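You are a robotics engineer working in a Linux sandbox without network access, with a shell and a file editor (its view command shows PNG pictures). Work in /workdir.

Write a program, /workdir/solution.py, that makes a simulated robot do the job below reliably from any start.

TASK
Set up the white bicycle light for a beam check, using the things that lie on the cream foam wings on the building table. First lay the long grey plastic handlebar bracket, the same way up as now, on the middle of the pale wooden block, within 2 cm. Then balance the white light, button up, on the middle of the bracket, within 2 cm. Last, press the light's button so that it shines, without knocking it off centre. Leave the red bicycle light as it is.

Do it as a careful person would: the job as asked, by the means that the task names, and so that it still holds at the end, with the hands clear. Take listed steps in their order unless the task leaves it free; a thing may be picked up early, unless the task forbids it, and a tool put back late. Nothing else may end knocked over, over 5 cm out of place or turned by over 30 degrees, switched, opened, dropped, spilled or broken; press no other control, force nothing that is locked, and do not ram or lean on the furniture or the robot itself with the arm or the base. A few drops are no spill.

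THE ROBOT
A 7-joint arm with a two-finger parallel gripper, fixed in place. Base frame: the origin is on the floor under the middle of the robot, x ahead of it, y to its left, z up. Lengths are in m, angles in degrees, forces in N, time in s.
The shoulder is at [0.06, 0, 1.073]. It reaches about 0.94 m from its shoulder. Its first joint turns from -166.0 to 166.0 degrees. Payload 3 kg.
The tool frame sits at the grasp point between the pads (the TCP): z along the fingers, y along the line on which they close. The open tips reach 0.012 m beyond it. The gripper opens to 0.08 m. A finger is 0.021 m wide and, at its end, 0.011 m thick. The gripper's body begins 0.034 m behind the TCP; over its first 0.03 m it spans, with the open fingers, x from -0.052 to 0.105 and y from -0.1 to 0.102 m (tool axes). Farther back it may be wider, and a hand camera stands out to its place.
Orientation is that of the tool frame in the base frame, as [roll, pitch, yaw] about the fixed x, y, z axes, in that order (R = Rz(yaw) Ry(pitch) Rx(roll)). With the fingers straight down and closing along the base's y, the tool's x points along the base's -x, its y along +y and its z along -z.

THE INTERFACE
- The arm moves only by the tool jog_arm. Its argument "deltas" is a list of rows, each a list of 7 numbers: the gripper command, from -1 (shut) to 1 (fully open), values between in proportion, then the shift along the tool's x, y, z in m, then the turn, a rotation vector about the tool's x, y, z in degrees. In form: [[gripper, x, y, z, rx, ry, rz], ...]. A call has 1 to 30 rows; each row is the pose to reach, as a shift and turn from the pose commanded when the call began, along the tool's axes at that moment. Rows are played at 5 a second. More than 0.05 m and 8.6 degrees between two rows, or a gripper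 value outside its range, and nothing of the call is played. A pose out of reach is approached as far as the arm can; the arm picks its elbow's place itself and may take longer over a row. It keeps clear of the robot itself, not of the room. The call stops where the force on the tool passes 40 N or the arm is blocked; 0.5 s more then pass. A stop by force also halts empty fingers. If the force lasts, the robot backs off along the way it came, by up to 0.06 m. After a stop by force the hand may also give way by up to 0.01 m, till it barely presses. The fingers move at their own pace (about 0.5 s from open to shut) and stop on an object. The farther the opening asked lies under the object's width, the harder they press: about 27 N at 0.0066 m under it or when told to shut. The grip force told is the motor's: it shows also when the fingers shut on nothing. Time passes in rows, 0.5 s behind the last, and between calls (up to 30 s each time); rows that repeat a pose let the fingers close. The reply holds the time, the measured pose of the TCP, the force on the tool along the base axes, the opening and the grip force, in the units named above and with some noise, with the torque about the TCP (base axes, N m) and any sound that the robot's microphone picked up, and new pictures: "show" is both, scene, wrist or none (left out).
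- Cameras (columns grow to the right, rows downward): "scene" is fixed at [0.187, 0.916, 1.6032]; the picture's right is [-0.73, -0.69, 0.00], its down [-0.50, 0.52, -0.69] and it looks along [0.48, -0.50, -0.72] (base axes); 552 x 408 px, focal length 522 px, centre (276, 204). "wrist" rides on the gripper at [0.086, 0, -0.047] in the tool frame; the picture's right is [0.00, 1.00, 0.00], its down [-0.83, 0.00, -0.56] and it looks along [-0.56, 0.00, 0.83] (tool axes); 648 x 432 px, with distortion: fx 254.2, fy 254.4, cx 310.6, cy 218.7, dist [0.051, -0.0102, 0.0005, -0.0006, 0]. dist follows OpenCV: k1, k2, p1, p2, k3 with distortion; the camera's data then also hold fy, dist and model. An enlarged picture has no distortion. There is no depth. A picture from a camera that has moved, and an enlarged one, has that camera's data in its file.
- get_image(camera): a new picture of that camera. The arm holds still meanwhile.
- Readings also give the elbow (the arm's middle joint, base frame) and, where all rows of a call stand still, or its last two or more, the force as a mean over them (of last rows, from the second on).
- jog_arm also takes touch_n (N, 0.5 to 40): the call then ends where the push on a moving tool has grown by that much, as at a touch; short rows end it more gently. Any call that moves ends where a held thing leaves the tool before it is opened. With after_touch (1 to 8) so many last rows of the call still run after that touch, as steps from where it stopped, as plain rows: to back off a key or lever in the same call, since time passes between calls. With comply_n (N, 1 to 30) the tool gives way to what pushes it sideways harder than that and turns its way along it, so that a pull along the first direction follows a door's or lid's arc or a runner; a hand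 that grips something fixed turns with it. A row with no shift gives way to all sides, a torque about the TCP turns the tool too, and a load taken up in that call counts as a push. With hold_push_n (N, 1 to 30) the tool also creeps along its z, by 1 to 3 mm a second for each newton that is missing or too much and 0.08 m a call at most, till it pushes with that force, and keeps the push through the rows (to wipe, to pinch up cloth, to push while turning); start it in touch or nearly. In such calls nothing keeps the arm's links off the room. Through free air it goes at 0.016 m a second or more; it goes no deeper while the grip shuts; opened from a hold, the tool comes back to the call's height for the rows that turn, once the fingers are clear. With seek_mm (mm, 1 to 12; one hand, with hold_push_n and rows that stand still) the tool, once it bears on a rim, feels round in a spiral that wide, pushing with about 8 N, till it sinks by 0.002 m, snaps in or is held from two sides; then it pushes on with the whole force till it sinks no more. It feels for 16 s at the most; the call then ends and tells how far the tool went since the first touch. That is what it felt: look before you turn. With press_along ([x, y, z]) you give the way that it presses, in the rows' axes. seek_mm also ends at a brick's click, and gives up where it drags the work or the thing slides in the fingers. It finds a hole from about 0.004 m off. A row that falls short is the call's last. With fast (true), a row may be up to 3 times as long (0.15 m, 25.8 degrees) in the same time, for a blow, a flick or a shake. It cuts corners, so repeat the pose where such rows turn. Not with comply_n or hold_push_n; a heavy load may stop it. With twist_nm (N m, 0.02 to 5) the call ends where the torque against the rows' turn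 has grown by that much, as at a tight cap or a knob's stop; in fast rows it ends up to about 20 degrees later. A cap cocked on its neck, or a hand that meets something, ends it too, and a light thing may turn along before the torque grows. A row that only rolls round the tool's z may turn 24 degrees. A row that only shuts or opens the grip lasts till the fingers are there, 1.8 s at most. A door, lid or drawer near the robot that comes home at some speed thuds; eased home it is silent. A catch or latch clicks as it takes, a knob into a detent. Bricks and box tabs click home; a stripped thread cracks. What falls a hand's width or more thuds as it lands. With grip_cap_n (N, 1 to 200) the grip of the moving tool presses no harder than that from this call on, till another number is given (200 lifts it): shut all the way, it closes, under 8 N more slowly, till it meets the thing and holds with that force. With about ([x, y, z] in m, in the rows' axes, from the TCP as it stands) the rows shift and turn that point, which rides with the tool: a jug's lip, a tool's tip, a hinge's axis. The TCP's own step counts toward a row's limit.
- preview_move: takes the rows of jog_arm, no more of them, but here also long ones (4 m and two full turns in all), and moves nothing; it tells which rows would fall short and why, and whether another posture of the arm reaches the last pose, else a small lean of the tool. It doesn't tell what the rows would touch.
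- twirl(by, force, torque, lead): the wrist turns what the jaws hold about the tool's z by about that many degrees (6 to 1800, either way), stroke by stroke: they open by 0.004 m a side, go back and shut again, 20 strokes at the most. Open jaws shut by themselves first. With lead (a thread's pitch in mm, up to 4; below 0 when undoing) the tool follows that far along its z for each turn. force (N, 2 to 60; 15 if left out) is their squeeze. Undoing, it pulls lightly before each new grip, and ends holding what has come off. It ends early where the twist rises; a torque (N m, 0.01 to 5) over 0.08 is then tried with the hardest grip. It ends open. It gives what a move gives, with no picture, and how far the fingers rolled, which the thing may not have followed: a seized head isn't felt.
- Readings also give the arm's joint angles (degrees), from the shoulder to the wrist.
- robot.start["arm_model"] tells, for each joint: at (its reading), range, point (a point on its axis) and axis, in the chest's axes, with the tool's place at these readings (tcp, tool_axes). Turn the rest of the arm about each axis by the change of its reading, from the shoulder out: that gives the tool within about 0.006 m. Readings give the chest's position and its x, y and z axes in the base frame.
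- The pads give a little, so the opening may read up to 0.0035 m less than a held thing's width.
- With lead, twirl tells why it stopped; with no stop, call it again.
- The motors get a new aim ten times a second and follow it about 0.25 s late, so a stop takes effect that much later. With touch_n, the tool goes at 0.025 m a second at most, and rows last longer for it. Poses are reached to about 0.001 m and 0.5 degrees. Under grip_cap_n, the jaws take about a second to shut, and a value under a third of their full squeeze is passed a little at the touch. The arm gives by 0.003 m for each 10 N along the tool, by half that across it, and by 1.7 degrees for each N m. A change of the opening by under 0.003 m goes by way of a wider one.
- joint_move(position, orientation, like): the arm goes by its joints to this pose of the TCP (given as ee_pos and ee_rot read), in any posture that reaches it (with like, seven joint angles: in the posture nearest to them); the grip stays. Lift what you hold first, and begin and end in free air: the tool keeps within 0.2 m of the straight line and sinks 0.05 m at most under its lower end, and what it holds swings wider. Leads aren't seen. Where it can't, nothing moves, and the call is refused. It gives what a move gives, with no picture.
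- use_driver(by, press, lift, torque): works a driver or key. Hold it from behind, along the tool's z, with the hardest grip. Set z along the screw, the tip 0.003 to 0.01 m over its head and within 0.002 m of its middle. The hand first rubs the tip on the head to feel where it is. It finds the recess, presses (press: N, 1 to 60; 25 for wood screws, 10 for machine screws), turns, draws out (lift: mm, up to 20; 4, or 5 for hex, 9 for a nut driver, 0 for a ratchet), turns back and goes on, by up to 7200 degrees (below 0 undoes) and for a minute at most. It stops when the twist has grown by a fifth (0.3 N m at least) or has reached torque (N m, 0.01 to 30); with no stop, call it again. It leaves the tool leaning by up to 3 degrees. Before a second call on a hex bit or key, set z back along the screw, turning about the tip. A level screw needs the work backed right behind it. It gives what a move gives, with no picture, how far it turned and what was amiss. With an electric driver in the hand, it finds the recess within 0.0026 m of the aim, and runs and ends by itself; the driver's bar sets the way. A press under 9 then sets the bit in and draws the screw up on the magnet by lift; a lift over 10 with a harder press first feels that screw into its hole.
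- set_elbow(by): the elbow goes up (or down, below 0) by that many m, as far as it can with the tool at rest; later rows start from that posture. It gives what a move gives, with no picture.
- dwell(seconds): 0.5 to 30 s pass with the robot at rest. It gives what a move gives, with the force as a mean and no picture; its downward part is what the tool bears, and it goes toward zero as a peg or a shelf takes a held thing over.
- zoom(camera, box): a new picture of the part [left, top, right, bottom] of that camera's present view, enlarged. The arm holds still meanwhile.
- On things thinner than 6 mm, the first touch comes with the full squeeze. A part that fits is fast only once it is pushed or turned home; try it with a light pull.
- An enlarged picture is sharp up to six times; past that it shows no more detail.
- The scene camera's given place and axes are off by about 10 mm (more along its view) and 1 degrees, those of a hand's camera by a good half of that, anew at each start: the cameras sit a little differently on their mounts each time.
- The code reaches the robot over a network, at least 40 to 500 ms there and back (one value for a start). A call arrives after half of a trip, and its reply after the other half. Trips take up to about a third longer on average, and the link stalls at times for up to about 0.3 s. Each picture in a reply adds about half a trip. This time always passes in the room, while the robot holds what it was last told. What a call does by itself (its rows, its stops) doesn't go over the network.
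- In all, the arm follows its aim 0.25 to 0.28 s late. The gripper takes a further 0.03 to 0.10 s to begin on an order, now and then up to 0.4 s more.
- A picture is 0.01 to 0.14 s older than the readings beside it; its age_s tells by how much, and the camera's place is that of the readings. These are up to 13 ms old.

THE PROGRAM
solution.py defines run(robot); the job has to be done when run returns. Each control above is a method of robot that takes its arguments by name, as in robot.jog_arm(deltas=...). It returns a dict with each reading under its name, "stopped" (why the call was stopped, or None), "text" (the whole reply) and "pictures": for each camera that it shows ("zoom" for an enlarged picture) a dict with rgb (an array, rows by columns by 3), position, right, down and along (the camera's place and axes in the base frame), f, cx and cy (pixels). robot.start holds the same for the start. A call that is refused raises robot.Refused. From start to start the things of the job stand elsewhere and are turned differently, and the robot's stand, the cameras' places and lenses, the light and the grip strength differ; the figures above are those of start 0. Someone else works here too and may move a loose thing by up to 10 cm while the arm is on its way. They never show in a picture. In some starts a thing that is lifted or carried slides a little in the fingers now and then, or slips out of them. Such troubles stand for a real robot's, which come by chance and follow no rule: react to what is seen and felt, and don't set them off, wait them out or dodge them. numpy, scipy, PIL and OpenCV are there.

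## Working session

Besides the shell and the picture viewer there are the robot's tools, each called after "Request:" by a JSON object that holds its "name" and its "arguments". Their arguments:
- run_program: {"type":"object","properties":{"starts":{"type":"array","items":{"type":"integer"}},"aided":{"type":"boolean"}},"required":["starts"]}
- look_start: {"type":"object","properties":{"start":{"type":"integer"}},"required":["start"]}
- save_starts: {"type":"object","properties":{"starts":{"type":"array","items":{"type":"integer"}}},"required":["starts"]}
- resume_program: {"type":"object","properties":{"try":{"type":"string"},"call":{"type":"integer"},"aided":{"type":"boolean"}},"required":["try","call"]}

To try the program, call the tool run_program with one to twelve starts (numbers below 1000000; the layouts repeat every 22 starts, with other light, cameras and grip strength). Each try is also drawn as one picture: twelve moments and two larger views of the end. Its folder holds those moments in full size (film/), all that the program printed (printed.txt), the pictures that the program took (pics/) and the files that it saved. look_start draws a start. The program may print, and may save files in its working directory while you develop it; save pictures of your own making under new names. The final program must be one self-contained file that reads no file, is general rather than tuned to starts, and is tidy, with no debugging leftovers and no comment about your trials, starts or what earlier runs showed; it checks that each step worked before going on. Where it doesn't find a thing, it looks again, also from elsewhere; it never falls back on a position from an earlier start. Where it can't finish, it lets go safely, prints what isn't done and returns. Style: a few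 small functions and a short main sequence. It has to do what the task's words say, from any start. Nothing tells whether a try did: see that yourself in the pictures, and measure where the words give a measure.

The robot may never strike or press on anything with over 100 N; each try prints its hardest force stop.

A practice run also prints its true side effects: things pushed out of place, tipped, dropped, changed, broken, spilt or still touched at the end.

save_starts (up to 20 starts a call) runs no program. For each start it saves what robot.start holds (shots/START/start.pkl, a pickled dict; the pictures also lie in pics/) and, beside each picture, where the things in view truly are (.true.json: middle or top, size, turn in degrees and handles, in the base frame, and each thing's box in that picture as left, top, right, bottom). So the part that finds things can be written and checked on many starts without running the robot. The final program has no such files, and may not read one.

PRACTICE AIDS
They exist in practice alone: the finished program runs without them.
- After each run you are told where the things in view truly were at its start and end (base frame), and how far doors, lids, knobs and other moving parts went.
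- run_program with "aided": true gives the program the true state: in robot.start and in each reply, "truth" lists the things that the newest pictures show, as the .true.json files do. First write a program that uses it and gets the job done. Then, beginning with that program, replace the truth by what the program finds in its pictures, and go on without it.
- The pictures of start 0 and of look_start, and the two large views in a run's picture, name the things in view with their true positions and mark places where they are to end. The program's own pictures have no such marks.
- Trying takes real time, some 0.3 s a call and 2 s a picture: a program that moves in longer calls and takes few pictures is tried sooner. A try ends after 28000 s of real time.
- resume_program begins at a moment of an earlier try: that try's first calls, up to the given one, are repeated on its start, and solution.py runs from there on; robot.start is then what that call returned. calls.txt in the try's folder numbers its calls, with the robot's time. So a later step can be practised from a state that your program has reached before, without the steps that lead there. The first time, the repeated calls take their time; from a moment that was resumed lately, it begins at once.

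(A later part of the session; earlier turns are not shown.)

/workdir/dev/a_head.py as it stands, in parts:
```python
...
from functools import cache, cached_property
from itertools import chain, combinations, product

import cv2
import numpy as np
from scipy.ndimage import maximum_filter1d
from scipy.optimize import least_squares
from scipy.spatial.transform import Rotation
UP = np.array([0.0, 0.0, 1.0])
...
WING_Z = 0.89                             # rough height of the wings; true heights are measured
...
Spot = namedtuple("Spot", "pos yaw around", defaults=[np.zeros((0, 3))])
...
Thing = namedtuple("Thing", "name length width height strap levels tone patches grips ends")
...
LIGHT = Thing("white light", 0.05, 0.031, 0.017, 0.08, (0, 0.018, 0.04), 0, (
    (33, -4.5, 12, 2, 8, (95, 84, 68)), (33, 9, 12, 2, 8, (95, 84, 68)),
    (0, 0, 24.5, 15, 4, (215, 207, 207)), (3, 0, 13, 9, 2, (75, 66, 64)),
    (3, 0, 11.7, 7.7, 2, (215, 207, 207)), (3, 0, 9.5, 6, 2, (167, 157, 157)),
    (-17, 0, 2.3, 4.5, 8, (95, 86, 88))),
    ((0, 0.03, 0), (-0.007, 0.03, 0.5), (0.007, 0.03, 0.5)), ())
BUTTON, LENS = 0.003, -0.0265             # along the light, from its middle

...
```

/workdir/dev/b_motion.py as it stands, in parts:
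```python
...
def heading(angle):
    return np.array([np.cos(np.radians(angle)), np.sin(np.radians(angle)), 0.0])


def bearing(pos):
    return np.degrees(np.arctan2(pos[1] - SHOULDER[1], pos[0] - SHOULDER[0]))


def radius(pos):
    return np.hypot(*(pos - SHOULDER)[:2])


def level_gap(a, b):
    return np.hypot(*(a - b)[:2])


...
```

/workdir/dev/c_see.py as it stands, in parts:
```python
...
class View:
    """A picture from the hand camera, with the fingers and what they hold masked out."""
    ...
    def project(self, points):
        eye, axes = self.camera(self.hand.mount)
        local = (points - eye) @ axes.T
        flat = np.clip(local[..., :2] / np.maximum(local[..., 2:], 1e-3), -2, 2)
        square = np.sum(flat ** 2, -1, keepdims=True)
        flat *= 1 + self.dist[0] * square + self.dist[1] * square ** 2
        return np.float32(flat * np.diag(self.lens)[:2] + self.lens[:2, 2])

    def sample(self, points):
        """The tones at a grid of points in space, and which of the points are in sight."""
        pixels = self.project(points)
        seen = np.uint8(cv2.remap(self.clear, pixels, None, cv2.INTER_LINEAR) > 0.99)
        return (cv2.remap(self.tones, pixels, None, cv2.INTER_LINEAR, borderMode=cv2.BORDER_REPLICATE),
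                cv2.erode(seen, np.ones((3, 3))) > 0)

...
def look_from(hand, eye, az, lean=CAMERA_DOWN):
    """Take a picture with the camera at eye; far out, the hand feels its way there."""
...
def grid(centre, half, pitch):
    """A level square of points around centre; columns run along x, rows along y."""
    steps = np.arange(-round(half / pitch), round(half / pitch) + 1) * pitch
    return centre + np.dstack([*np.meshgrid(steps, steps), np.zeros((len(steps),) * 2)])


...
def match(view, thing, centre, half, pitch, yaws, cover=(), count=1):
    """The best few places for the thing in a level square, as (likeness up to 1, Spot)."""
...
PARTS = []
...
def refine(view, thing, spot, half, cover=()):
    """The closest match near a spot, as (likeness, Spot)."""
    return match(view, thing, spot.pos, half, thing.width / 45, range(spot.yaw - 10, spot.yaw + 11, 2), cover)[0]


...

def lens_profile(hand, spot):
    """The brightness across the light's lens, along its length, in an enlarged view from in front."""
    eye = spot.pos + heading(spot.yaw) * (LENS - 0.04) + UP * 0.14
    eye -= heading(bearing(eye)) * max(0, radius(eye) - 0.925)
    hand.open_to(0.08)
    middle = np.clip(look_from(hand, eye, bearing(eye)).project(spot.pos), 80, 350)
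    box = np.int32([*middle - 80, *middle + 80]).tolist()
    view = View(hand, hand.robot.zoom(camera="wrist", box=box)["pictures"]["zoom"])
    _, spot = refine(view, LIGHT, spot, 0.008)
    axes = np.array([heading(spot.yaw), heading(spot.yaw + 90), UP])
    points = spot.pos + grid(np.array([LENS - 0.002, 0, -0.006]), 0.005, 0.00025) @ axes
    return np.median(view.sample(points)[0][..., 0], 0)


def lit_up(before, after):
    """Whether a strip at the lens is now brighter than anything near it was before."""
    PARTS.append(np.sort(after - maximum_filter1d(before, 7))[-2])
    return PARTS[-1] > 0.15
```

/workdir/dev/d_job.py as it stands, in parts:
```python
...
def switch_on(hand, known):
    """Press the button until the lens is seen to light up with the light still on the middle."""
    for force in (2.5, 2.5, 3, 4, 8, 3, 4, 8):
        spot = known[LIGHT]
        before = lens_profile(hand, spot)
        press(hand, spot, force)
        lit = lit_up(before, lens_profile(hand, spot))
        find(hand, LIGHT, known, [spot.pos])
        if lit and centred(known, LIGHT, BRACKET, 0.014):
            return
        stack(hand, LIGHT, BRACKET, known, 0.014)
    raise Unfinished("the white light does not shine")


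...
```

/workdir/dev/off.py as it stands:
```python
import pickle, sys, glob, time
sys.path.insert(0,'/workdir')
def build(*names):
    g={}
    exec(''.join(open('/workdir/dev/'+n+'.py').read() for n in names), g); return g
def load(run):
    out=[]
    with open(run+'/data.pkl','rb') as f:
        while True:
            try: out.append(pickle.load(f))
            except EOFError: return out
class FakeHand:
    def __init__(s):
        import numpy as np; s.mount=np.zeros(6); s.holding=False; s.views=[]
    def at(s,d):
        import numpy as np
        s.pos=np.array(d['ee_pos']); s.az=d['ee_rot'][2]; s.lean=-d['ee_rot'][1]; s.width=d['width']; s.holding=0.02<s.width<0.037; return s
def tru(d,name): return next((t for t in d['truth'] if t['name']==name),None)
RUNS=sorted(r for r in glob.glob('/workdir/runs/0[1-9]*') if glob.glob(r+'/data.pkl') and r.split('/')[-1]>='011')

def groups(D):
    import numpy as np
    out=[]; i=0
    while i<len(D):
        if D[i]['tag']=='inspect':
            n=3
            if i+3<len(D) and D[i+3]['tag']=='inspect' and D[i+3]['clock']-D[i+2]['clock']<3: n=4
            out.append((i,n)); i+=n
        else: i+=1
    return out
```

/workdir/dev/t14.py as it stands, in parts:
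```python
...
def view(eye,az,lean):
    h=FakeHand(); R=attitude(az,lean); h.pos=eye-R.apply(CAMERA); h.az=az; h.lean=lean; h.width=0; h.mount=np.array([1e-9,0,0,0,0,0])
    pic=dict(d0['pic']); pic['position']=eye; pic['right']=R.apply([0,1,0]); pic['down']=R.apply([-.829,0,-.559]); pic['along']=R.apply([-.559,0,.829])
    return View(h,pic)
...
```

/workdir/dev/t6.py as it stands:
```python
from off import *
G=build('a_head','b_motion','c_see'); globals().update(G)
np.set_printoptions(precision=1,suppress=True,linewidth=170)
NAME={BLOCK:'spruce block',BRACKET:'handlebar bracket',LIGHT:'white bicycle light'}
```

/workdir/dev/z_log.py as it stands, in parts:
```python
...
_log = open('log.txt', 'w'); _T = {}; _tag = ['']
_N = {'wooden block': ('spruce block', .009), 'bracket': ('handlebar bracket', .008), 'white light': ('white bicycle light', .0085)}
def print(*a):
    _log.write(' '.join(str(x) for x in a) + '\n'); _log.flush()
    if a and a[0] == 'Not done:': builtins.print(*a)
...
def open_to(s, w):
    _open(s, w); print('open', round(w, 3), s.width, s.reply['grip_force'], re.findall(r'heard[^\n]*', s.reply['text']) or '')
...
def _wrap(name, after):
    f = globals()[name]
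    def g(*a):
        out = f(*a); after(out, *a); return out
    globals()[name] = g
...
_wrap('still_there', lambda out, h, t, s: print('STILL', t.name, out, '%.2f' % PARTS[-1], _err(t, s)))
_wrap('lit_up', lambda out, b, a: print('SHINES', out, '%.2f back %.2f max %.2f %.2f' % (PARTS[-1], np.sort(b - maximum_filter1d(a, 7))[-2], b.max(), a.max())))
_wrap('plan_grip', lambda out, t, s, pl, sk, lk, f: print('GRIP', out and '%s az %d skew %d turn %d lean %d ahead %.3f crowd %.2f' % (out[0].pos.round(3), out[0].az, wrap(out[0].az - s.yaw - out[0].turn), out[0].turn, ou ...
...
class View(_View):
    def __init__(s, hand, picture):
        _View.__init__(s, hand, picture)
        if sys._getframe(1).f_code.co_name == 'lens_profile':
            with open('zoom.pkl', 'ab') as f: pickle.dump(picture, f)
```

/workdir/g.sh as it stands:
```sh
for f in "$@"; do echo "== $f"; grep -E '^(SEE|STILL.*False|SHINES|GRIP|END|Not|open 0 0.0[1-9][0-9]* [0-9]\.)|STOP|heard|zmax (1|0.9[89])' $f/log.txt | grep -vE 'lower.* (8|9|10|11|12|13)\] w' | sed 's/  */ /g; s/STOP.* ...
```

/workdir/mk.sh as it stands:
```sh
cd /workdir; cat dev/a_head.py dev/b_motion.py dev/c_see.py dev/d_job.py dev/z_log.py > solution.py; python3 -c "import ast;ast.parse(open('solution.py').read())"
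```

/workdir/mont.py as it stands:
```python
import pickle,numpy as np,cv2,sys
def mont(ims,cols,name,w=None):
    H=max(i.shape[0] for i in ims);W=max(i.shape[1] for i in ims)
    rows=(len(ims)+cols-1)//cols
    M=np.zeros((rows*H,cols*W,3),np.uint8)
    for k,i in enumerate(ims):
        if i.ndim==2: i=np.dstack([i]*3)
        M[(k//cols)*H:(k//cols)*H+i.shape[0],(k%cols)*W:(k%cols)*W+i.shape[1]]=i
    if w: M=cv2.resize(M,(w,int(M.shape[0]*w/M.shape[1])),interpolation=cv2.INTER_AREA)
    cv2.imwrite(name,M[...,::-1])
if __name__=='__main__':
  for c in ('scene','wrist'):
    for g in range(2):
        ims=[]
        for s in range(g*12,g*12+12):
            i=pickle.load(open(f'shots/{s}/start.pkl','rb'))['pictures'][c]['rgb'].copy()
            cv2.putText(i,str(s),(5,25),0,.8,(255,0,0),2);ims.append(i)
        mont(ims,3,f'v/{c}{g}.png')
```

Request:
{"name": "run_program", "arguments": {"starts": [42,43,44,45,46,47], "aided": true}}

```text
start 42: the program ran to its end; ended at 259 s after 127 calls; force stops 0; side effects: none; picture: runs/023_start42/film.png
truly, at the start (base frame, m): handlebar bracket middle [0.434, 0.659, 0.902], turned -90.0 degrees; spruce block middle [0.675, 0.404, 0.9], turned -5.0 degrees; white bicycle light middle [0.552, 0.494, 0.895], turned -125.0 degrees; white light button middle [0.55, 0.492, 0.905], slid to -0.0 (shut 0.0, open 0.001); blue battery pack middle [0.293, 0.329, 0.915], turned -96.0 degrees; foam wing middle [0.289, 0.432, 0.884], turned -90.0 degrees; rubber strap middle [0.518, 0.451, 0.891], turned to 0.2 degrees (shut -85.0, open 85.0); black battery lead middle [0.217, 0.331, 0.898], turned to -0.3 degrees (shut -70.0, open 70.0); balance lead middle [0.202, 0.324, 0.911], turned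 to -0.1 degrees (shut -80.0, open 80.0); white battery pack middle [0.344, 0.489, 0.904], turned -88.0 degrees; red battery lead middle [0.214, 0.345, 0.9], turned to -0.5 degrees (shut -70.0, open 70.0); black battery lead middle [0.179, 0.366, 0.902], turned to 0.0 degrees (shut -80.0, open 80.0); black battery lead middle [0.263, 0.479, 0.892], turned to -0.4 degrees (shut -70.0, open 70.0); red battery lead middle [0.149, 0.364, 0.925], turned to -0.0 degrees (shut -80.0, open 80.0); red battery lead middle [0.169, 0.388, 0.894], turned to 0.0 degrees (shut -80.0, open 80.0); balance lead middle [0.227, 0.485, 0.9], turned to -0.9 degrees (shut -80.0, open 80.0)
truly, at the end (base frame, m): handlebar bracket middle [0.676, 0.407, 0.92], turned 29.0 degrees; spruce block middle [0.675, 0.404, 0.9], turned -5.0 degrees; white bicycle light middle [0.674, 0.407, 0.938], turned -150.0 degrees; white light button middle [0.672, 0.407, 0.948], slid to -0.0 (shut 0.0, open 0.001); rubber strap middle [0.625, 0.384, 0.932], turned to 8.1 degrees (shut -85.0, open 85.0); foam wing middle [0.289, 0.432, 0.884], turned -90.0 degrees; white battery pack middle [0.344, 0.49, 0.904], turned -88.0 degrees; blue battery pack middle [0.293, 0.329, 0.915], turned -96.0 degrees; red light button middle [0.675, 0.65, 0.91], slid to -0.0 (shut 0.0, open 0.001); red bicycle light middle [0.672, 0.65, 0.9], turned 0.0 degrees; rubber strap middle [0.727, 0.631, 0.896], turned to 0.2 degrees (shut -85.0, open 85.0); fibreboard building board middle [0.373, 0.555, 0.874], turned -90.0 degrees; black battery lead middle [0.263, 0.479, 0.892], turned to -0.5 degrees (shut -70.0, open 70.0); blue battery pack middle [0.303, 0.607, 0.914], turned -94.0 degrees; balance lead middle [0.227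, 0.485, 0.9], turned to -1.5 degrees (shut -80.0, open 80.0); black battery lead middle [0.217, 0.331, 0.898], turned to -0.7 degrees (shut -70.0, open 70.0)
truly, parts that move: white light button slides from 0 (shut) to 1 (open) mm: -0 at the start, -0 to -0 on the way, -0 at the end; rubber strap turns from -85 (shut) to 85 (open) degrees: 0.2 at the start, 0.2 to 0.2 on the way, 0.2 at the end; black battery lead turns from -70 (shut) to 70 (open) degrees: -0.3 at the start, -0.7 to -0.3 on the way, -0.7 at the end; balance lead turns from -80 (shut) to 80 (open) degrees: -0.1 at the start, -0.1 to -0.1 on the way, -0.1 at the end; red battery lead turns from -70 (shut) to 70 (open) degrees: -0.5 at the start, -0.5 to -0.5 on the way, -0.5 at the end; black battery lead turns from -80 (shut) to 80 (open) degrees: 0 at the start, 0 to 0 on the way, 0 at the end; black battery lead turns from -70 (shut) to 70 (open) degrees: -0.4 at the start, -0.5 to -0.4 on the way, -0.5 at the end; red battery lead turns from -80 (shut) to 80 (open) degrees: -0 at the start, -0 to -0 on the way, -0 at the end

start 43: the program ran to its end; ended at 265 s after 122 calls; force stops 0; side effects: none; picture: runs/023_start43/film.png
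truly, at the start (base frame, m): handlebar bracket middle [0.511, 0.749, 0.9], turned -90.0 degrees; spruce block middle [0.759, 0.523, 0.897], turned -6.0 degrees; white bicycle light middle [0.454, 0.463, 0.898], turned 75.0 degrees; white light button middle [0.454, 0.467, 0.908], slid to -0.0 (shut 0.0, open 0.001); red battery lead middle [0.199, 0.414, 0.925], turned to -0.0 degrees (shut -80.0, open 80.0); balance lead middle [0.252, 0.374, 0.911], turned to -0.1 degrees (shut -80.0, open 80.0); red battery lead middle [0.155, 0.389, 0.922], turned to -0.3 degrees (shut -70.0, open 70.0); black battery lead middle [0.183, 0.407, 0.913], turned to -0.0 degrees (shut -80.0, open 80.0); black battery lead middle [0.229, 0.416, 0.902], turned to 0.0 degrees (shut -80.0, open 80.0); black battery lead middle [0.159, 0.38, 0.915], turned to -0.2 degrees (shut -70.0, open 70.0); red battery lead middle [0.264, 0.395, 0.9], turned to -0.5 degrees (shut -70.0, open 70.0); black battery lead middle [0.267, 0.381, 0.898], turned to -0.3 degrees (shut -70.0, open 70.0); blue battery pack middle [0.343, 0.379, 0.915], turned -96.0 degrees; black battery lead middle [0.222, 0.489, 0.903], turned to 0.0 degrees (shut -80.0, open 80.0); red battery lead middle [0.219, 0.438, 0.894], turned to 0.0 degrees (shut -80.0, open 80.0); balance lead middle [0.168, 0.381, 0.905], turned to -0.1 degrees (shut -80.0, open 80.0)
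truly, at the end (base frame, m): handlebar bracket middle [0.756, 0.524, 0.917], turned -149.0 degrees; spruce block middle [0.759, 0.523, 0.897], turned -6.0 degrees; white bicycle light middle [0.76, 0.527, 0.935], turned -148.0 degrees; white light button middle [0.758, 0.526, 0.945], slid to -0.0 (shut 0.0, open 0.001); rubber strap middle [0.712, 0.502, 0.933], turned to -4.1 degrees (shut -85.0, open 85.0); foam wing middle [0.339, 0.482, 0.884], turned -90.0 degrees; white battery pack middle [0.394, 0.54, 0.904], turned -88.0 degrees; red light button middle [0.725, 0.701, 0.91], slid to -0.0 (shut 0.0, open 0.001); red bicycle light middle [0.722, 0.7, 0.9], turned 0.0 degrees; blue battery pack middle [0.343, 0.379, 0.915], turned -96.0 degrees; rubber strap middle [0.777, 0.681, 0.896], turned to 0.2 degrees (shut -85.0, open 85.0); fibreboard building board middle [0.422, 0.605, 0.874], turned -90.0 degrees; black battery lead middle [0.313, 0.529, 0.892], turned to -0.5 degrees (shut -70.0, open 70.0); red battery lead middle [0.309, 0.534, 0.893], turned to -1.0 degrees (shut -70.0, open 70.0); blue battery pack middle [0.353, 0.657, 0.914], turned -94.0 degrees; balance lead middle [0.277, 0.535, 0.9], turned to -1.6 degrees (shut -80.0, open 80.0)
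truly, parts that move: white light button slides from 0 (shut) to 1 (open) mm: -0 at the start, -0 to -0 on the way, -0 at the end; red battery lead turns from -80 (shut) to 80 (open) degrees: -0 at the start, -0 to -0 on the way, -0 at the end; balance lead turns from -80 (shut) to 80 (open) degrees: -0.1 at the start, -0.1 to -0.1 on the way, -0.1 at the end; red battery lead turns from -70 (shut) to 70 (open) degrees: -0.3 at the start, -0.3 to -0.3 on the way, -0.3 at the end; black battery lead turns from -80 (shut) to 80 (open) degrees: -0 at the start, -0 to -0 on the way, -0 at the end; black battery lead turns from -80 (shut) to 80 (open) degrees: 0 at the start, 0 to 0 on the way, 0 at the end; black battery lead turns from -70 (shut) to 70 (open) degrees: -0.2 at the start, -0.2 to -0.2 on the way, -0.2 at the end; red battery lead turns from -70 (shut) to 70 (open) degrees: -0.5 at the start, -0.6 to -0.5 on the way, -0.6 at the end

start 44: the program ran to its end; ended at 412 s after 226 calls; force stops 0; side effects: none; picture: runs/023_start44/film.png
truly, at the start (base frame, m): handlebar bracket middle [0.54, 0.775, 0.896], turned -90.0 degrees; spruce block middle [0.689, 0.386, 0.901], turned 4.0 degrees; white bicycle light middle [0.496, 0.5, 0.894], turned -121.0 degrees; white light button middle [0.495, 0.498, 0.904], slid to -0.0 (shut 0.0, open 0.001); balance lead middle [0.227, 0.485, 0.9], turned to -0.9 degrees (shut -80.0, open 80.0); red battery lead middle [0.259, 0.484, 0.893], turned to -0.6 degrees (shut -70.0, open 70.0); white battery pack middle [0.344, 0.489, 0.904], turned -88.0 degrees; black battery lead middle [0.263, 0.479, 0.892], turned to -0.4 degrees (shut -70.0, open 70.0); balance lead middle [0.15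, 0.482, 0.914], turned to -0.0 degrees (shut -80.0, open 80.0); black battery lead middle [0.208, 0.475, 0.89], turned to 0.0 degrees (shut -80.0, open 80.0); red battery lead middle [0.198, 0.493, 0.89], turned to 0.0 degrees (shut -80.0, open 80.0); black battery lead middle [0.172, 0.439, 0.903], turned to 0.0 degrees (shut -80.0, open 80.0); blue battery pack middle [0.303, 0.607, 0.914], turned -94.0 degrees; black battery lead middle [0.139, 0.471, 0.906], turned to -0.2 degrees (shut -70.0, open 70.0); red battery lead middle [0.164, 0.435, 0.897], turned to 0.0 degrees (shut -80.0, open 80.0); red battery lead middle [0.141, 0.475, 0.899], turned to -0.2 degrees (shut -70.0, open 70.0)
truly, at the end (base frame, m): handlebar bracket middle [0.688, 0.386, 0.921], turned -153.0 degrees; spruce block middle [0.689, 0.386, 0.901], turned 4.0 degrees; white bicycle light middle [0.693, 0.387, 0.939], turned -151.0 degrees; white light button middle [0.69, 0.386, 0.949], slid to -0.0 (shut 0.0, open 0.001); rubber strap middle [0.643, 0.364, 0.938], turned to -5.8 degrees (shut -85.0, open 85.0); foam wing middle [0.289, 0.432, 0.884], turned -90.0 degrees; white battery pack middle [0.344, 0.49, 0.904], turned -88.0 degrees; red light button middle [0.675, 0.65, 0.91], slid to -0.0 (shut 0.0, open 0.001); blue battery pack middle [0.293, 0.329, 0.915], turned -96.0 degrees; red bicycle light middle [0.672, 0.65, 0.9], turned 0.0 degrees; rubber strap middle [0.727, 0.631, 0.896], turned to 0.2 degrees (shut -85.0, open 85.0); fibreboard building board middle [0.373, 0.555, 0.874], turned -90.0 degrees; blue battery pack middle [0.303, 0.607, 0.914], turned -94.0 degrees; black battery lead middle [0.217, 0.331, 0.898], turned to -0.9 degrees (shut -70.0, open 70.0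); balance lead middle [0.202, 0.324, 0.91], turned to -0.7 degrees (shut -80.0, open 80.0); foam wing middle [0.285, 0.688, 0.883], turned -90.0 degrees
truly, parts that move: white light button slides from 0 (shut) to 1 (open) mm: -0 at the start, -0 to -0 on the way, -0 at the end; balance lead turns from -80 (shut) to 80 (open) degrees: -0.9 at the start, -1.2 to -0.9 on the way, -1.2 at the end; red battery lead turns from -70 (shut) to 70 (open) degrees: -0.6 at the start, -1 to -0.6 on the way, -1 at the end; black battery lead turns from -70 (shut) to 70 (open) degrees: -0.4 at the start, -0.5 to -0.4 on the way, -0.5 at the end; balance lead turns from -80 (shut) to 80 (open) degrees: -0 at the start, -0 to -0 on the way, -0 at the end; black battery lead turns from -80 (shut) to 80 (open) degrees: 0 at the start, 0 to 0 on the way, 0 at the end; red battery lead turns from -80 (shut) to 80 (open) degrees: 0 at the start, 0 to 0 on the way, 0 at the end; black battery lead turns from -80 (shut) to 80 (open) degrees: 0 at the start, 0 to 0 on the way, 0 at the end

start 45: the program ran to its end; ended at 249 s after 125 calls; force stops 0; side effects: none; picture: runs/023_start45/film.png
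truly, at the start (base frame, m): handlebar bracket middle [0.499, 0.735, 0.898], turned -90.0 degrees; spruce block middle [0.703, 0.38, 0.901], turned -177.0 degrees; white bicycle light middle [0.539, 0.315, 0.903], turned -156.0 degrees; white light button middle [0.536, 0.314, 0.913], slid to -0.0 (shut 0.0, open 0.001); balance lead middle [0.15, 0.482, 0.914], turned to -0.1 degrees (shut -80.0, open 80.0); silver battery pack marked 7 middle [0.06, 0.488, 0.903], turned -88.0 degrees; black battery lead middle [0.139, 0.471, 0.906], turned to -0.2 degrees (shut -70.0, open 70.0); balance lead middle [0.144, 0.617, 0.927], turned to -0.0 degrees (shut -80.0, open 80.0); silver battery pack marked 2 middle [0.062, 0.608, 0.91], turned -85.0 degrees; red battery lead middle [0.141, 0.475, 0.899], turned to -0.2 degrees (shut -70.0, open 70.0); red battery lead middle [0.138, 0.614, 0.915], turned to -0.1 degrees (shut -70.0, open 70.0); black battery lead middle [0.172, 0.439, 0.903], turned to 0.0 degrees (shut -80.0, open 80.0); red battery lead middle [0.149, 0.364, 0.925], turned to -0.0 degrees (shut -80.0, open 80.0); red battery lead middle [0.164, 0.435, 0.897], turned to 0.0 degrees (shut -80.0, open 80.0); red battery lead middle [0.146, 0.641, 0.915], turned to -0.0 degrees (shut -80.0, open 80.0); red battery lead middle [0.105, 0.339, 0.922], turned to -0.3 degrees (shut -70.0, open 70.0)
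truly, at the end (base frame, m): handlebar bracket middle [0.705, 0.382, 0.921], turned -155.0 degrees; spruce block middle [0.703, 0.38, 0.901], turned -177.0 degrees; white bicycle light middle [0.703, 0.383, 0.94], turned -154.0 degrees; white light button middle [0.701, 0.382, 0.95], slid to -0.0 (shut 0.0, open 0.001); rubber strap middle [0.653, 0.362, 0.937], turned to -2.9 degrees (shut -85.0, open 85.0); foam wing middle [0.289, 0.432, 0.884], turned -90.0 degrees; white battery pack middle [0.344, 0.49, 0.904], turned -88.0 degrees; red light button middle [0.675, 0.651, 0.91], slid to -0.0 (shut 0.0, open 0.001); red bicycle light middle [0.672, 0.65, 0.9], turned 0.0 degrees; rubber strap middle [0.727, 0.631, 0.896], turned to 0.2 degrees (shut -85.0, open 85.0); blue battery pack middle [0.293, 0.329, 0.915], turned -96.0 degrees; fibreboard building board middle [0.373, 0.555, 0.874], turned -90.0 degrees; blue battery pack middle [0.303, 0.607, 0.914], turned -94.0 degrees; red battery lead middle [0.214, 0.345, 0.9], turned to -0.6 degrees (shut -70.0, open 70.0); balance lead middle [0.227, 0.485, 0.9], turned to -1.5 degrees (shut -80.0, open 80.0); balance lead middle [0.202, 0.324, 0.911], turned to -0.4 degrees (shut -80.0, open 80.0)
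truly, parts that move: white light button slides from 0 (shut) to 1 (open) mm: -0 at the start, -0 to -0 on the way, -0 at the end; balance lead turns from -80 (shut) to 80 (open) degrees: -0.1 at the start, -0.1 to -0.1 on the way, -0.1 at the end; black battery lead turns from -70 (shut) to 70 (open) degrees: -0.2 at the start, -0.2 to -0.2 on the way, -0.2 at the end; balance lead turns from -80 (shut) to 80 (open) degrees: -0 at the start, -0 to -0 on the way, -0 at the end; red battery lead turns from -70 (shut) to 70 (open) degrees: -0.2 at the start, -0.2 to -0.2 on the way, -0.2 at the end; red battery lead turns from -70 (shut) to 70 (open) degrees: -0.1 at the start, -0.1 to -0.1 on the way, -0.1 at the end; black battery lead turns from -80 (shut) to 80 (open) degrees: 0 at the start, 0 to 0 on the way, 0 at the end; red battery lead turns from -80 (shut) to 80 (open) degrees: -0 at the start, -0 to -0 on the way, -0 at the end

start 46: the program ran to its end; ended at 238 s after 123 calls; force stops 0; side effects: none; picture: runs/023_start46/film.png
truly, at the start (base frame, m): handlebar bracket middle [0.454, 0.7, 0.902], turned -90.0 degrees; spruce block middle [0.779, 0.436, 0.901], turned -176.0 degrees; white bicycle light middle [0.451, 0.473, 0.898], turned -146.0 degrees; white light button middle [0.448, 0.472, 0.908], slid to -0.0 (shut 0.0, open 0.001); red battery lead middle [0.149, 0.414, 0.925], turned to -0.0 degrees (shut -80.0, open 80.0); blue battery pack middle [0.293, 0.379, 0.915], turned -96.0 degrees; balance lead middle [0.202, 0.374, 0.911], turned to -0.1 degrees (shut -80.0, open 80.0); red battery lead middle [0.214, 0.395, 0.9], turned to -0.5 degrees (shut -70.0, open 70.0); black battery lead middle [0.179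, 0.416, 0.902], turned to 0.0 degrees (shut -80.0, open 80.0); black battery lead middle [0.217, 0.381, 0.898], turned to -0.3 degrees (shut -70.0, open 70.0); black battery lead middle [0.172, 0.489, 0.903], turned to 0.0 degrees (shut -80.0, open 80.0); black battery lead middle [0.133, 0.407, 0.913], turned to -0.0 degrees (shut -80.0, open 80.0); red battery lead middle [0.169, 0.438, 0.894], turned to 0.0 degrees (shut -80.0, open 80.0); red battery lead middle [0.164, 0.485, 0.897], turned to 0.0 degrees (shut -80.0, open 80.0); balance lead middle [0.227, 0.535, 0.9], turned to -0.9 degrees (shut -80.0, open 80.0); red battery lead middle [0.105, 0.389, 0.922], turned to -0.3 degrees (shut -70.0, open 70.0)
truly, at the end (base frame, m): handlebar bracket middle [0.777, 0.439, 0.921], turned -154.0 degrees; spruce block middle [0.779, 0.436, 0.901], turned -176.0 degrees; white bicycle light middle [0.776, 0.44, 0.94], turned -153.0 degrees; white light button middle [0.774, 0.439, 0.95], slid to -0.0 (shut 0.0, open 0.001); rubber strap middle [0.726, 0.418, 0.936], turned to 0.5 degrees (shut -85.0, open 85.0); rubber strap middle [0.727, 0.681, 0.896], turned to 0.2 degrees (shut -85.0, open 85.0); red light button middle [0.675, 0.7, 0.91], slid to -0.0 (shut 0.0, open 0.001); red bicycle light middle [0.672, 0.7, 0.9], turned 0.0 degrees; foam wing middle [0.289, 0.482, 0.884], turned -90.0 degrees; white battery pack middle [0.344, 0.54, 0.904], turned -88.0 degrees; blue battery pack middle [0.293, 0.379, 0.915], turned -96.0 degrees; fibreboard building board middle [0.373, 0.605, 0.874], turned -90.0 degrees
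truly, parts that move: white light button slides from 0 (shut) to 1 (open) mm: -0 at the start, -0 to -0 on the way, -0 at the end; red battery lead turns from -80 (shut) to 80 (open) degrees: -0 at the start, -0 to -0 on the way, -0 at the end; balance lead turns from -80 (shut) to 80 (open) degrees: -0.1 at the start, -0.2 to -0.1 on the way, -0.2 at the end; red battery lead turns from -70 (shut) to 70 (open) degrees: -0.5 at the start, -0.6 to -0.5 on the way, -0.6 at the end; black battery lead turns from -80 (shut) to 80 (open) degrees: 0 at the start, 0 to 0 on the way, 0 at the end; black battery lead turns from -70 (shut) to 70 (open) degrees: -0.3 at the start, -0.3 to -0.3 on the way, -0.3 at the end; black battery lead turns from -80 (shut) to 80 (open) degrees: 0 at the start, 0 to 0 on the way, 0 at the end; black battery lead turns from -80 (shut) to 80 (open) degrees: -0 at the start, -0 to -0 on the way, -0 at the end

start 47: the program ran to its end; ended at 260 s after 144 calls; force stops 0; side effects: none; picture: runs/023_start47/film.png
truly, at the start (base frame, m): handlebar bracket middle [0.963, 0.132, 0.896], turned -135.0 degrees; spruce block middle [0.743, -0.162, 0.9], turned -45.0 degrees; white bicycle light middle [0.775, -0.066, 0.894], turned 86.0 degrees; white light button middle [0.776, -0.063, 0.904], slid to -0.0 (shut 0.0, open 0.001); red battery lead middle [0.363, 0.152, 0.925], turned to -0.0 degrees (shut -80.0, open 80.0); balance lead middle [0.447, 0.235, 0.914], turned to -0.0 degrees (shut -80.0, open 80.0); black battery lead middle [0.432, 0.189, 0.903], turned to 0.0 degrees (shut -80.0, open 80.0); balance lead middle [0.372, 0.086, 0.911], turned to -0.1 degrees (shut -80.0, open 80.0); black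 battery lead middle [0.385, 0.132, 0.902], turned to 0.0 degrees (shut -80.0, open 80.0); balance lead middle [0.503, 0.183, 0.9], turned to -1.0 degrees (shut -80.0, open 80.0); blue battery pack middle [0.44, 0.026, 0.915], turned -141.0 degrees; black battery lead middle [0.346, 0.158, 0.913], turned to -0.0 degrees (shut -80.0, open 80.0); red battery lead middle [0.424, 0.192, 0.897], turned to 0.0 degrees (shut -80.0, open 80.0); red battery lead middle [0.395, 0.093, 0.9], turned to -0.5 degrees (shut -70.0, open 70.0); black battery lead middle [0.431, 0.234, 0.906], turned to -0.2 degrees (shut -70.0, open 70.0); red battery lead middle [0.394, 0.155, 0.894], turned to 0.0 degrees (shut -80.0, open 80.0)
truly, at the end (base frame, m): handlebar bracket middle [0.744, -0.161, 0.919], turned 162.0 degrees; spruce block middle [0.743, -0.162, 0.9], turned -45.0 degrees; white bicycle light middle [0.746, -0.163, 0.938], turned 162.0 degrees; white light button middle [0.743, -0.162, 0.948], slid to -0.0 (shut 0.0, open 0.001); rubber strap middle [0.695, -0.142, 0.936], turned to -3.4 degrees (shut -85.0, open 85.0); foam wing middle [0.51, 0.101, 0.884], turned -135.0 degrees; white battery pack middle [0.589, 0.103, 0.904], turned -133.0 degrees; blue battery pack middle [0.44, 0.026, 0.915], turned -141.0 degrees; red light button middle [0.937, -0.017, 0.91], slid to -0.0 (shut 0.0, open 0.001); red bicycle light middle [0.935, -0.015, 0.9], turned -45.0 degrees; fibreboard building board middle [0.656, 0.129, 0.874], turned -135.0 degrees; blue battery pack middle [0.644, 0.215, 0.914], turned -139.0 degrees; rubber strap middle [0.96, -0.068, 0.896], turned to 0.2 degrees (shut -85.0, open 85.0); balance lead middle [0.503, 0.183, 0.899], turned to -1.7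 degrees (shut -80.0, open 80.0); red battery lead middle [0.395, 0.093, 0.9], turned to -0.6 degrees (shut -70.0, open 70.0); balance lead middle [0.372, 0.087, 0.91], turned to -0.5 degrees (shut -80.0, open 80.0)
truly, parts that move: white light button slides from 0 (shut) to 1 (open) mm: -0 at the start, -0 to -0 on the way, -0 at the end; red battery lead turns from -80 (shut) to 80 (open) degrees: -0 at the start, -0 to -0 on the way, -0 at the end; balance lead turns from -80 (shut) to 80 (open) degrees: -0 at the start, -0 to -0 on the way, -0 at the end; black battery lead turns from -80 (shut) to 80 (open) degrees: 0 at the start, 0 to 0 on the way, 0 at the end; balance lead turns from -80 (shut) to 80 (open) degrees: -0.1 at the start, -0.5 to -0.1 on the way, -0.5 at the end; black battery lead turns from -80 (shut) to 80 (open) degrees: 0 at the start, 0 to 0 on the way, 0 at the end; balance lead turns from -80 (shut) to 80 (open) degrees: -1 at the start, -1.7 to -1 on the way, -1.7 at the end; black battery lead turns from -80 (shut) to 80 (open) degrees: -0 at the start, -0 to -0 on the way, -0 at the end
```

```bash
cd /workdir; sh g.sh runs/023* | grep -v '^SEE.*err \[-\?[0-3] -\?[0-3] -\?[0-3]\] -\?[0-3]$'; cat > dev/lens.py <<'E'
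import pickle,glob,sys,cv2
sys.path.insert(0,'/workdir')
from mont import mont
ims=[]
for r in sorted(x for a in sys.argv[1:] for x in glob.glob('/workdir/runs/'+a+'*')):
    P=[]
    try:
        with open(r+'/zoom.pkl','rb') as f:
            while True: P.append(pickle.load(f))
    except (EOFError,FileNotFoundError): pass
    for p in P[:1]+P[-1:]:
        im=cv2.resize(p['rgb'],(160,160),interpolation=cv2.INTER_AREA); cv2.putText(im,r.split('start')[1]+'/%d'%(len(P)//2),(3,15),0,.5,(255,0,0),1); ims.append(im)
mont(ims,8,'/workdir/v/m.png')
E
python3 dev/lens.py 023
```

```text
== runs/023_start42
GRIP [.432 .652 .906] az 270 skew 0 turn 0 lean 0 ahead -.007 liked 0
GRIP [.55 .494 .9 ] az 414 skew 0 turn 180 lean 0 ahead .000 liked 0
go 234.6 press [.671 .406 .981] az 30 ln 0 e [0 0 9] w .0 16.5 ['heard: click']
SHINES True 1.35 back .07 max 5.37 5.69
== runs/023_start43
GRIP [.512 .744 .908] az 436 skew -14 turn 180 lean 35 ahead .007 liked 24
SEE brack 87/88 [.757 .525 .924] 210 err [0 2 -1] -1 | woode 77/52 [.76 .528 .906] 354 err [1 5 0] 0
GRIP [.454 .465 .907] az 254 skew 0 turn 180 lean 25 ahead .000 liked 24
go 187.7 carry [.662 .47 .936] az 30 ln 25 e [0 0 0] w .0287 39.0 zmax 1.012 
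SEE white 86/84 [.761 .528 .942] 212 err [1 1 -1] 1 | woode 73/34 [.761 .527 .906] 354 err [2 4 0] 0
go 235.9 press [.76 .528 .98 ] az 32 ln 26 e [0 0 8] w .0 30.4 ['heard: click']
SHINES True .57 back -.09 max 5.36 5.65
SEE white 85/82 [.762 .529 .942] 212 err [2 2 -1] 0 | woode 72/33 [.761 .527 .906] 354 err [2 4 0] 0
== runs/023_start44
GRIP None liked 0
GRIP [.54 .738 .904] az 436 skew -14 turn 180 lean 35 ahead .036 liked 0
go 142.9 draw_in [.508 .689 .897] az 61 ln 35 e [0 0 12] w .0311 19.9 TOUCH 
GRIP [.52 .716 .908] az 426 skew 0 turn 180 lean 35 ahead .007 liked 0
SEE brack 90/83 [.687 .385 .928] 206 err [-1 -1 -1] -1 | woode 82/62 [.689 .386 .906] 4 err [0 0 -4] 0
GRIP [.496 .5 .9 ] az 418 skew 0 turn 180 lean 0 ahead .000 liked 0
go 216.5 carry [.588 .336 .94 ] az 37 ln 0 e [-32 55 -8] w .0 14.9 zmax .940 STOP the held thing left the too 
SEE white 65/49 [.513 .48 .902] 236 err [1 -2 -1] 5
GRIP [.512 .482 .9 ] az 410 skew 0 turn 180 lean 0 ahead .000 liked 0
STILL white light False .11 err [52 -26 0] -38
GRIP [.46 .508 .9 ] az 432 skew -14 turn 180 lean 0 ahead .000 liked 0
go 351.1 press [.688 .383 .981] az 30 ln 0 e [-1 -1 7] w .0005 15.0 ['heard: click']
SHINES False .08 back -.06 max 5.48 5.53
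go 388.4 press [.689 .384 .981] az 28 ln 0 e [-1 1 9] w .0 12.6 ['heard: click, click']
SHINES True .25 back .17 max 5.54 5.66
== runs/023_start45
GRIP [.498 .728 .906] az 436 skew -14 turn 180 lean 35 ahead .007 liked 0
GRIP [.538 .314 .908] az 384 skew 0 turn 180 lean 0 ahead .000 liked 0
go 224.2 press [.7 .381 .983] az 30 ln 0 e [0 -1 8] w .0 28.4 ['heard: click']
SHINES True .47 back .06 max 5.49 5.68
== runs/023_start46
GRIP [.453 .694 .911] az 436 skew -14 turn 180 lean 20 ahead .007 liked 14
go 136.4 lower [.772 .435 .92 ] az 26 ln 20 e [0 0 19] w .0272 25.2 TOUCH 
go 137.5 lower [.772 .435 .92 ] az 26 ln 20 e [-1 0 18] w .0272 25.2 TOUCH 
go 138.7 lower [.772 .435 .92 ] az 26 ln 20 e [0 0 18] w .0272 24.6 TOUCH 
GRIP [.45 .475 .906] az 394 skew 0 turn 180 lean 15 ahead .000 liked 14
go 212.5 press [.778 .443 .985] az 28 ln 14 e [0 0 6] w .0 17.2 ['heard: click']
SHINES True .30 back .07 max 5.53 5.66
== runs/023_start47
GRIP None liked 0
GRIP [.938 .106 .906] az 383 skew -21 turn 180 lean 35 ahead .036 liked 0
go 130.0 draw_in [.877 .098 .9 ] az 8 ln 35 e [0 1 8] w .0313 26.5 TOUCH 
GRIP [.912 .107 .908] az 376 skew 0 turn 180 lean 35 ahead .007 liked 0
GRIP [.776 -.067 .9 ] az 268 skew 0 turn 180 lean 0 ahead .000 liked 0
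go 240.5 press [.743 -.163 .981] az -18 ln 0 e [1 -1 7] w .0 20.6 ['heard: click']
SHINES True 1.09 back -.01 max 5.41 5.69
```

View /workdir/v/m.png

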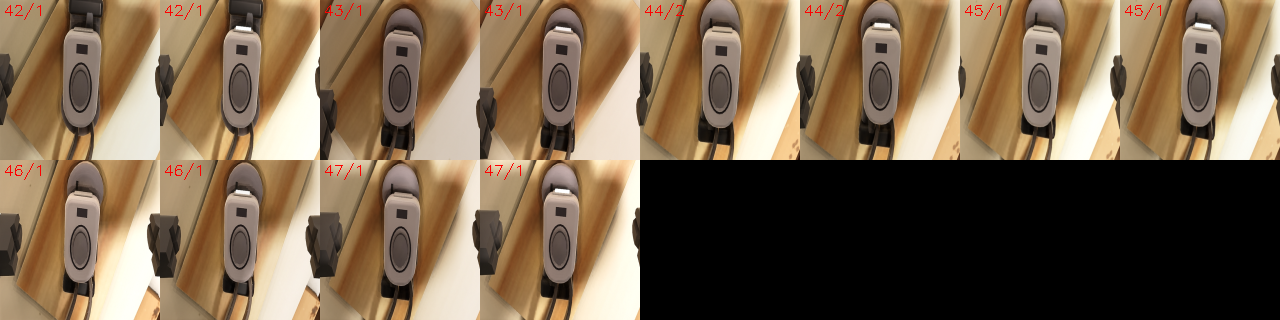

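```bash
cd /workdir/dev; cat > lens2.py <<'E'
from t6 import *
from mont import mont
ims=[]
for a in sys.argv[1:]:
    r=next(x for x in RUNS if x.endswith(a)); D=[d for d in load(r) if d['tag']=='lens_profile']; P=[]
    with open(r+'/zoom.pkl','rb') as f:
        for d in D: P.append(pickle.load(f))
    for d,p in zip(D,P):
        h=FakeHand(); h.mount=d['mount']; view=View(h.at(d),p); t=tru(d,NAME[LIGHT])
        sc,spot=refine(view,LIGHT,Spot(np.array(t['centre'])+UP*.0085,int(t['yaw'])),.008)
        axes = np.array([heading(spot.yaw), heading(spot.yaw + 90), UP])
        pts=spot.pos + grid(np.array([LENS - 0.002, 0, -0.006]), 0.005, 0.00025) @ axes
        print(a[-2:],'%.2f'%sc,*np.int32(np.exp(np.median(view.sample(pts)[0][...,0],0))-40)[::2])
        im=p['rgb'].copy(); q=view.project(pts[[0,0,-1,-1],[0,-1,-1,0]]); cv2.polylines(im,[np.int32(q)],True,(255,0,0),1); c=q.mean(0)
        ims.append(cv2.getRectSubPix(im,(200,200),(float(c[0]),float(c[1])+20)))
print(p['rgb'].shape,p['f'])
mont(ims,6,'/workdir/v/m.png')
E
python3 lens2.py start44 start46 start45 start43 start42
```

```text
44 0.72 100 100 97 94 91 77 73 41 38 37 36 34 134 165 169 177 157 106 101 190 189
44 0.71 113 111 108 106 90 85 68 42 41 40 40 43 173 178 187 178 124 89 210 206 205
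44 0.71 114 111 108 105 103 93 85 76 44 43 41 41 37 179 181 188 192 148 82 215 207
44 0.72 116 111 109 91 87 57 46 43 44 50 142 247 248 248 247 166 143 90 141 167 178
46 0.73 95 97 98 97 87 82 65 45 42 42 40 41 41 169 172 182 171 127 93 207 203
46 0.73 90 92 92 89 80 77 57 45 44 44 45 33 248 245 245 246 185 154 112 115 177
45 0.71 104 100 98 97 95 82 78 62 42 42 40 40 70 166 174 183 170 121 118 202 200
45 0.71 108 106 104 93 87 69 49 47 48 52 81 249 253 253 253 199 163 111 116 177 187
43 0.71 93 87 84 79 76 62 60 45 29 28 28 28 27 131 146 128 91 104 162 154 151
43 0.71 117 113 108 98 86 66 43 38 39 41 41 233 240 240 233 152 117 95 178 175 175
42 0.74 39 40 42 41 41 44 37 41 31 22 21 21 21 21 109 121 143 109 72 174 170
42 0.75 30 38 38 42 40 36 39 25 26 31 33 36 212 254 254 254 183 150 98 132 163
(436, 648, 3) 715.7
```

View /workdir/v/m.png

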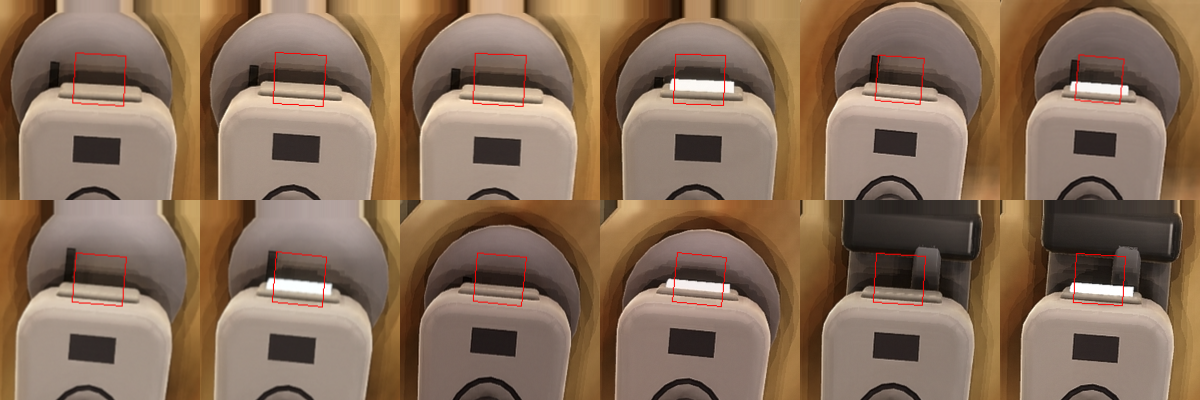

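```bash
cd /workdir/dev; cp -r ../dev ../dev_bak1; python3 - <<'E'
s=open('c_see.py').read()
a=s.index('def lens_profile')
s=s[:a]+'''def glow(hand, spot):
    """How bright the light's lens is in blue, in an enlarged view from above and a little in front."""
    eye = spot.pos + heading(spot.yaw) * (LENS - 0.04) + UP * 0.14
    eye -= heading(bearing(eye)) * max(0, radius(eye) - 0.925)
    hand.open_to(0.08)
    middle = np.clip(look_from(hand, eye, bearing(eye)).project(spot.pos), 80, 350)
    box = np.int32([*middle - 80, *middle + 80]).tolist()
    view = View(hand, hand.robot.zoom(camera="wrist", box=box)["pictures"]["zoom"])
    _, spot = refine(view, LIGHT, spot, 0.008)
    axes = np.array([heading(spot.yaw), heading(spot.yaw + 90), UP])
    lens = spot.pos + grid(np.array([LENS - 0.0035, 0, -0.006]), 0.004, 0.00025) @ axes
    return np.median(view.sample(lens)[0] @ [1, -1 / 3, 0], 0).max()


def button_side(hand, spot):
    """The heading in which the button of a light that lies on its side faces, or None."""
    likeness = {}
    for side in (spot.yaw + 90, spot.yaw - 90):
        eye = spot.pos + heading(side) * 0.075 + UP * 0.15
        eye -= heading(bearing(eye)) * (radius(eye) - np.clip(radius(eye), 0.5, 0.9))
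        view, axes = look_from(hand, eye, bearing(eye)), np.array([heading(side + 90), UP, heading(side)])
        middle = spot.pos + [0, -LIGHT.width / 2, LIGHT.height / 2] @ axes
        face = SimpleNamespace(sample=lambda points: view.sample(middle + points @ axes))
        likeness[side] = match(face, LIGHT, np.zeros(3), 0.012, 0.001, (0, 180))[0][0]
    PARTS.append(likeness)
    return max(likeness, key=likeness.get) if max(likeness.values()) > 0.42 else None
'''
open('c_see.py','w').write(s)
s=open('a_head.py').read()
s=s.replace("from scipy.ndimage import maximum_filter1d\n","").replace("combinations, product\n","combinations, product\nfrom types import SimpleNamespace\n")
s=s.replace("BUTTON, LENS =",'''TIPPED = Thing("white light on its side", 0.05, 0.017, 0.031, 0, (0, 0.018), 1, (
    (0, 0, 30, 14, 4, (222, 212, 187)), (0, 0, 25, 8.5, 8, (215, 207, 207))), (), ())
BUTTON, LENS =''')
open('a_head.py','w').write(s)
s=open('d_job.py').read()
s=s.replace("before = lens_profile(hand, spot)","before = glow(hand, spot)").replace("lit = lit_up(before, lens_profile(hand, spot))","lit = glow(hand, spot) > before + 0.12")
open('d_job.py','w').write(s)
s=open('z_log.py').read()
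a=s.index("_wrap('lit_up'"); b=s.index("\n",a)
s=s[:a]+"_wrap('glow', lambda out, h, s: print('SHINES', '%.2f' % out))\n_wrap('button_side', lambda out, h, s: print('SEE side', out, PARTS[-1]))"+s[b:]
s=s.replace("== 'lens_profile'","== 'glow'").replace("'white light': (","'white light on its side': ('white bicycle light', .0155), 'white light': (")
open('z_log.py','w').write(s)
s=open('lens2.py').read()
s=s.replace("d['tag']=='lens_profile'","d['tag'] in ('glow','lens_profile')").replace("LENS - 0.002, 0, -0.006]), 0.005","LENS - 0.0035, 0, -0.006]), 0.004")
s=s.replace("print(a[-2:],'%.2f'%sc,*np.int32(np.exp(np.median(view.sample(pts)[0][...,0],0))-40)[::2])","print(a[-2:],'%.2f'%np.median(view.sample(pts)[0]@[1,-1/3,0],0).max(),end='; ')")
open('lens2.py','w').write(s)
E
python3 lens2.py start44 start46 start45 start43 start42 start47
cat > t20.py <<'E'
from t6 import *
for r in sys.argv[1:]:
  r=next(x for x in RUNS if x.endswith(r)); D=load(r); h=FakeHand()
  for I,n in groups(D)[:12]:
    h.mount=D[min(I+n,len(D)-1)]['mount']; v=View(h.at(D[I]),D[I]['pic']); t=tru(D[I],NAME[LIGHT]); o=[]
    c=np.array([*v.eye[:2],WING_Z+TIPPED.height]); PARTS.clear()
    P=match(v,TIPPED,c,0.13,TIPPED.width/14,range(0,180,6),(),8)
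    L=sorted([(s,pp,int(level_gap(sp.pos,np.array(t['centre']))*1e3) if t else -1,sp.yaw) for (s,sp),pp in zip(P,PARTS)],reverse=True)[:3]
    print(t and (t['tilt'],t['yaw'],int(level_gap(v.eye,np.array(t['centre']))*1e3)),*['%d/%d %dmm %d |'%(pp[0]*100,pp[1]*100,g,y) for s,pp,g,y in L])
E
python3 t20.py 022_start19 019_start12
```

```text
44 5.27; 44 5.33; 44 5.31; 44 5.65; 46 5.30; 46 5.65; 45 5.32; 45 5.69; 43 5.12; 43 5.62; 42 4.99; 42 5.69; 47 5.23; 47 5.69; (436, 648, 3) 714.2
(3, -139.0, 312) 73/28 379mm 78 | 71/25 367mm 78 | 81/23 388mm 78 |
(3, -139.0, 22) 79/47 108mm 90 | 79/44 138mm 90 | 77/40 79mm 96 |
(3, -139.0, 296) 77/41 328mm 96 | 78/-39 387mm 90 | 79/-39 391mm 90 |
(3, -139.0, 316) 67/-13 292mm 78 | 76/-29 292mm 90 | 69/-35 216mm 90 |
(3, 179.0, 88) 78/46 164mm 90 | 78/42 194mm 90 | 90/-40 92mm 90 |
(3, 179.0, 24) 89/-40 86mm 90 | 76/-41 73mm 90 | 77/-42 73mm 90 |
(91, -152.0, 73) 85/34 4mm 24 | 73/-34 49mm 90 | 78/-40 30mm 90 |
(91, -152.0, 84) 82/44 193mm 96 | 79/13 190mm 90 | 79/10 191mm 90 |
(91, -152.0, 294) 64/41 326mm 90 | 70/39 332mm 90 | 63/44 302mm 78 |
(91, -152.0, 208) 78/45 229mm 90 | 80/43 214mm 90 | 79/1 301mm 102 |
(91, -152.0, 288) 79/48 409mm 90 | 81/35 310mm 0 | 75/34 400mm 90 |
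(91, -152.0, 293) 71/44 332mm 90 | 65/45 326mm 90 | 64/45 301mm 78 |
(3, -37.0, 436) 76/-13 436mm 0 | 71/-17 502mm 0 | 72/-31 455mm 174 |
(3, -37.0, 2) 76/5 80mm 0 | 78/3 79mm 174 | 79/-1 72mm 0 |
(3, -37.0, 374) 74/-39 314mm 0 | 76/-41 444mm 0 | 75/-43 450mm 0 |
(3, -37.0, 349) 76/-1 430mm 174 | 69/-3 428mm 6 | 68/-35 340mm 0 |
(3, -37.0, 436) 71/-10 402mm 174 | 85/-17 402mm 174 | 75/-17 401mm 0 |
(3, -37.0, 2) 70/49 105mm 0 | 75/5 81mm 0 | 77/4 80mm 174 |
(3, -37.0, 2) 71/45 104mm 0 | 75/4 81mm 0 | 79/2 77mm 174 |
(4, 28.0, 21) 79/-15 66mm 174 | 72/-15 67mm 0 | 71/-19 64mm 12 |
(4, 28.0, 18) 71/-19 63mm 12 | 75/-25 121mm 0 | 73/-33 153mm 0 |
(4, 28.0, 16) 69/-19 64mm 12 | 70/-19 58mm 0 | 70/-30 147mm 0 |
(4, 28.0, 17) 71/-18 58mm 0 | 72/-18 64mm 12 | 75/-19 121mm 0 |
```

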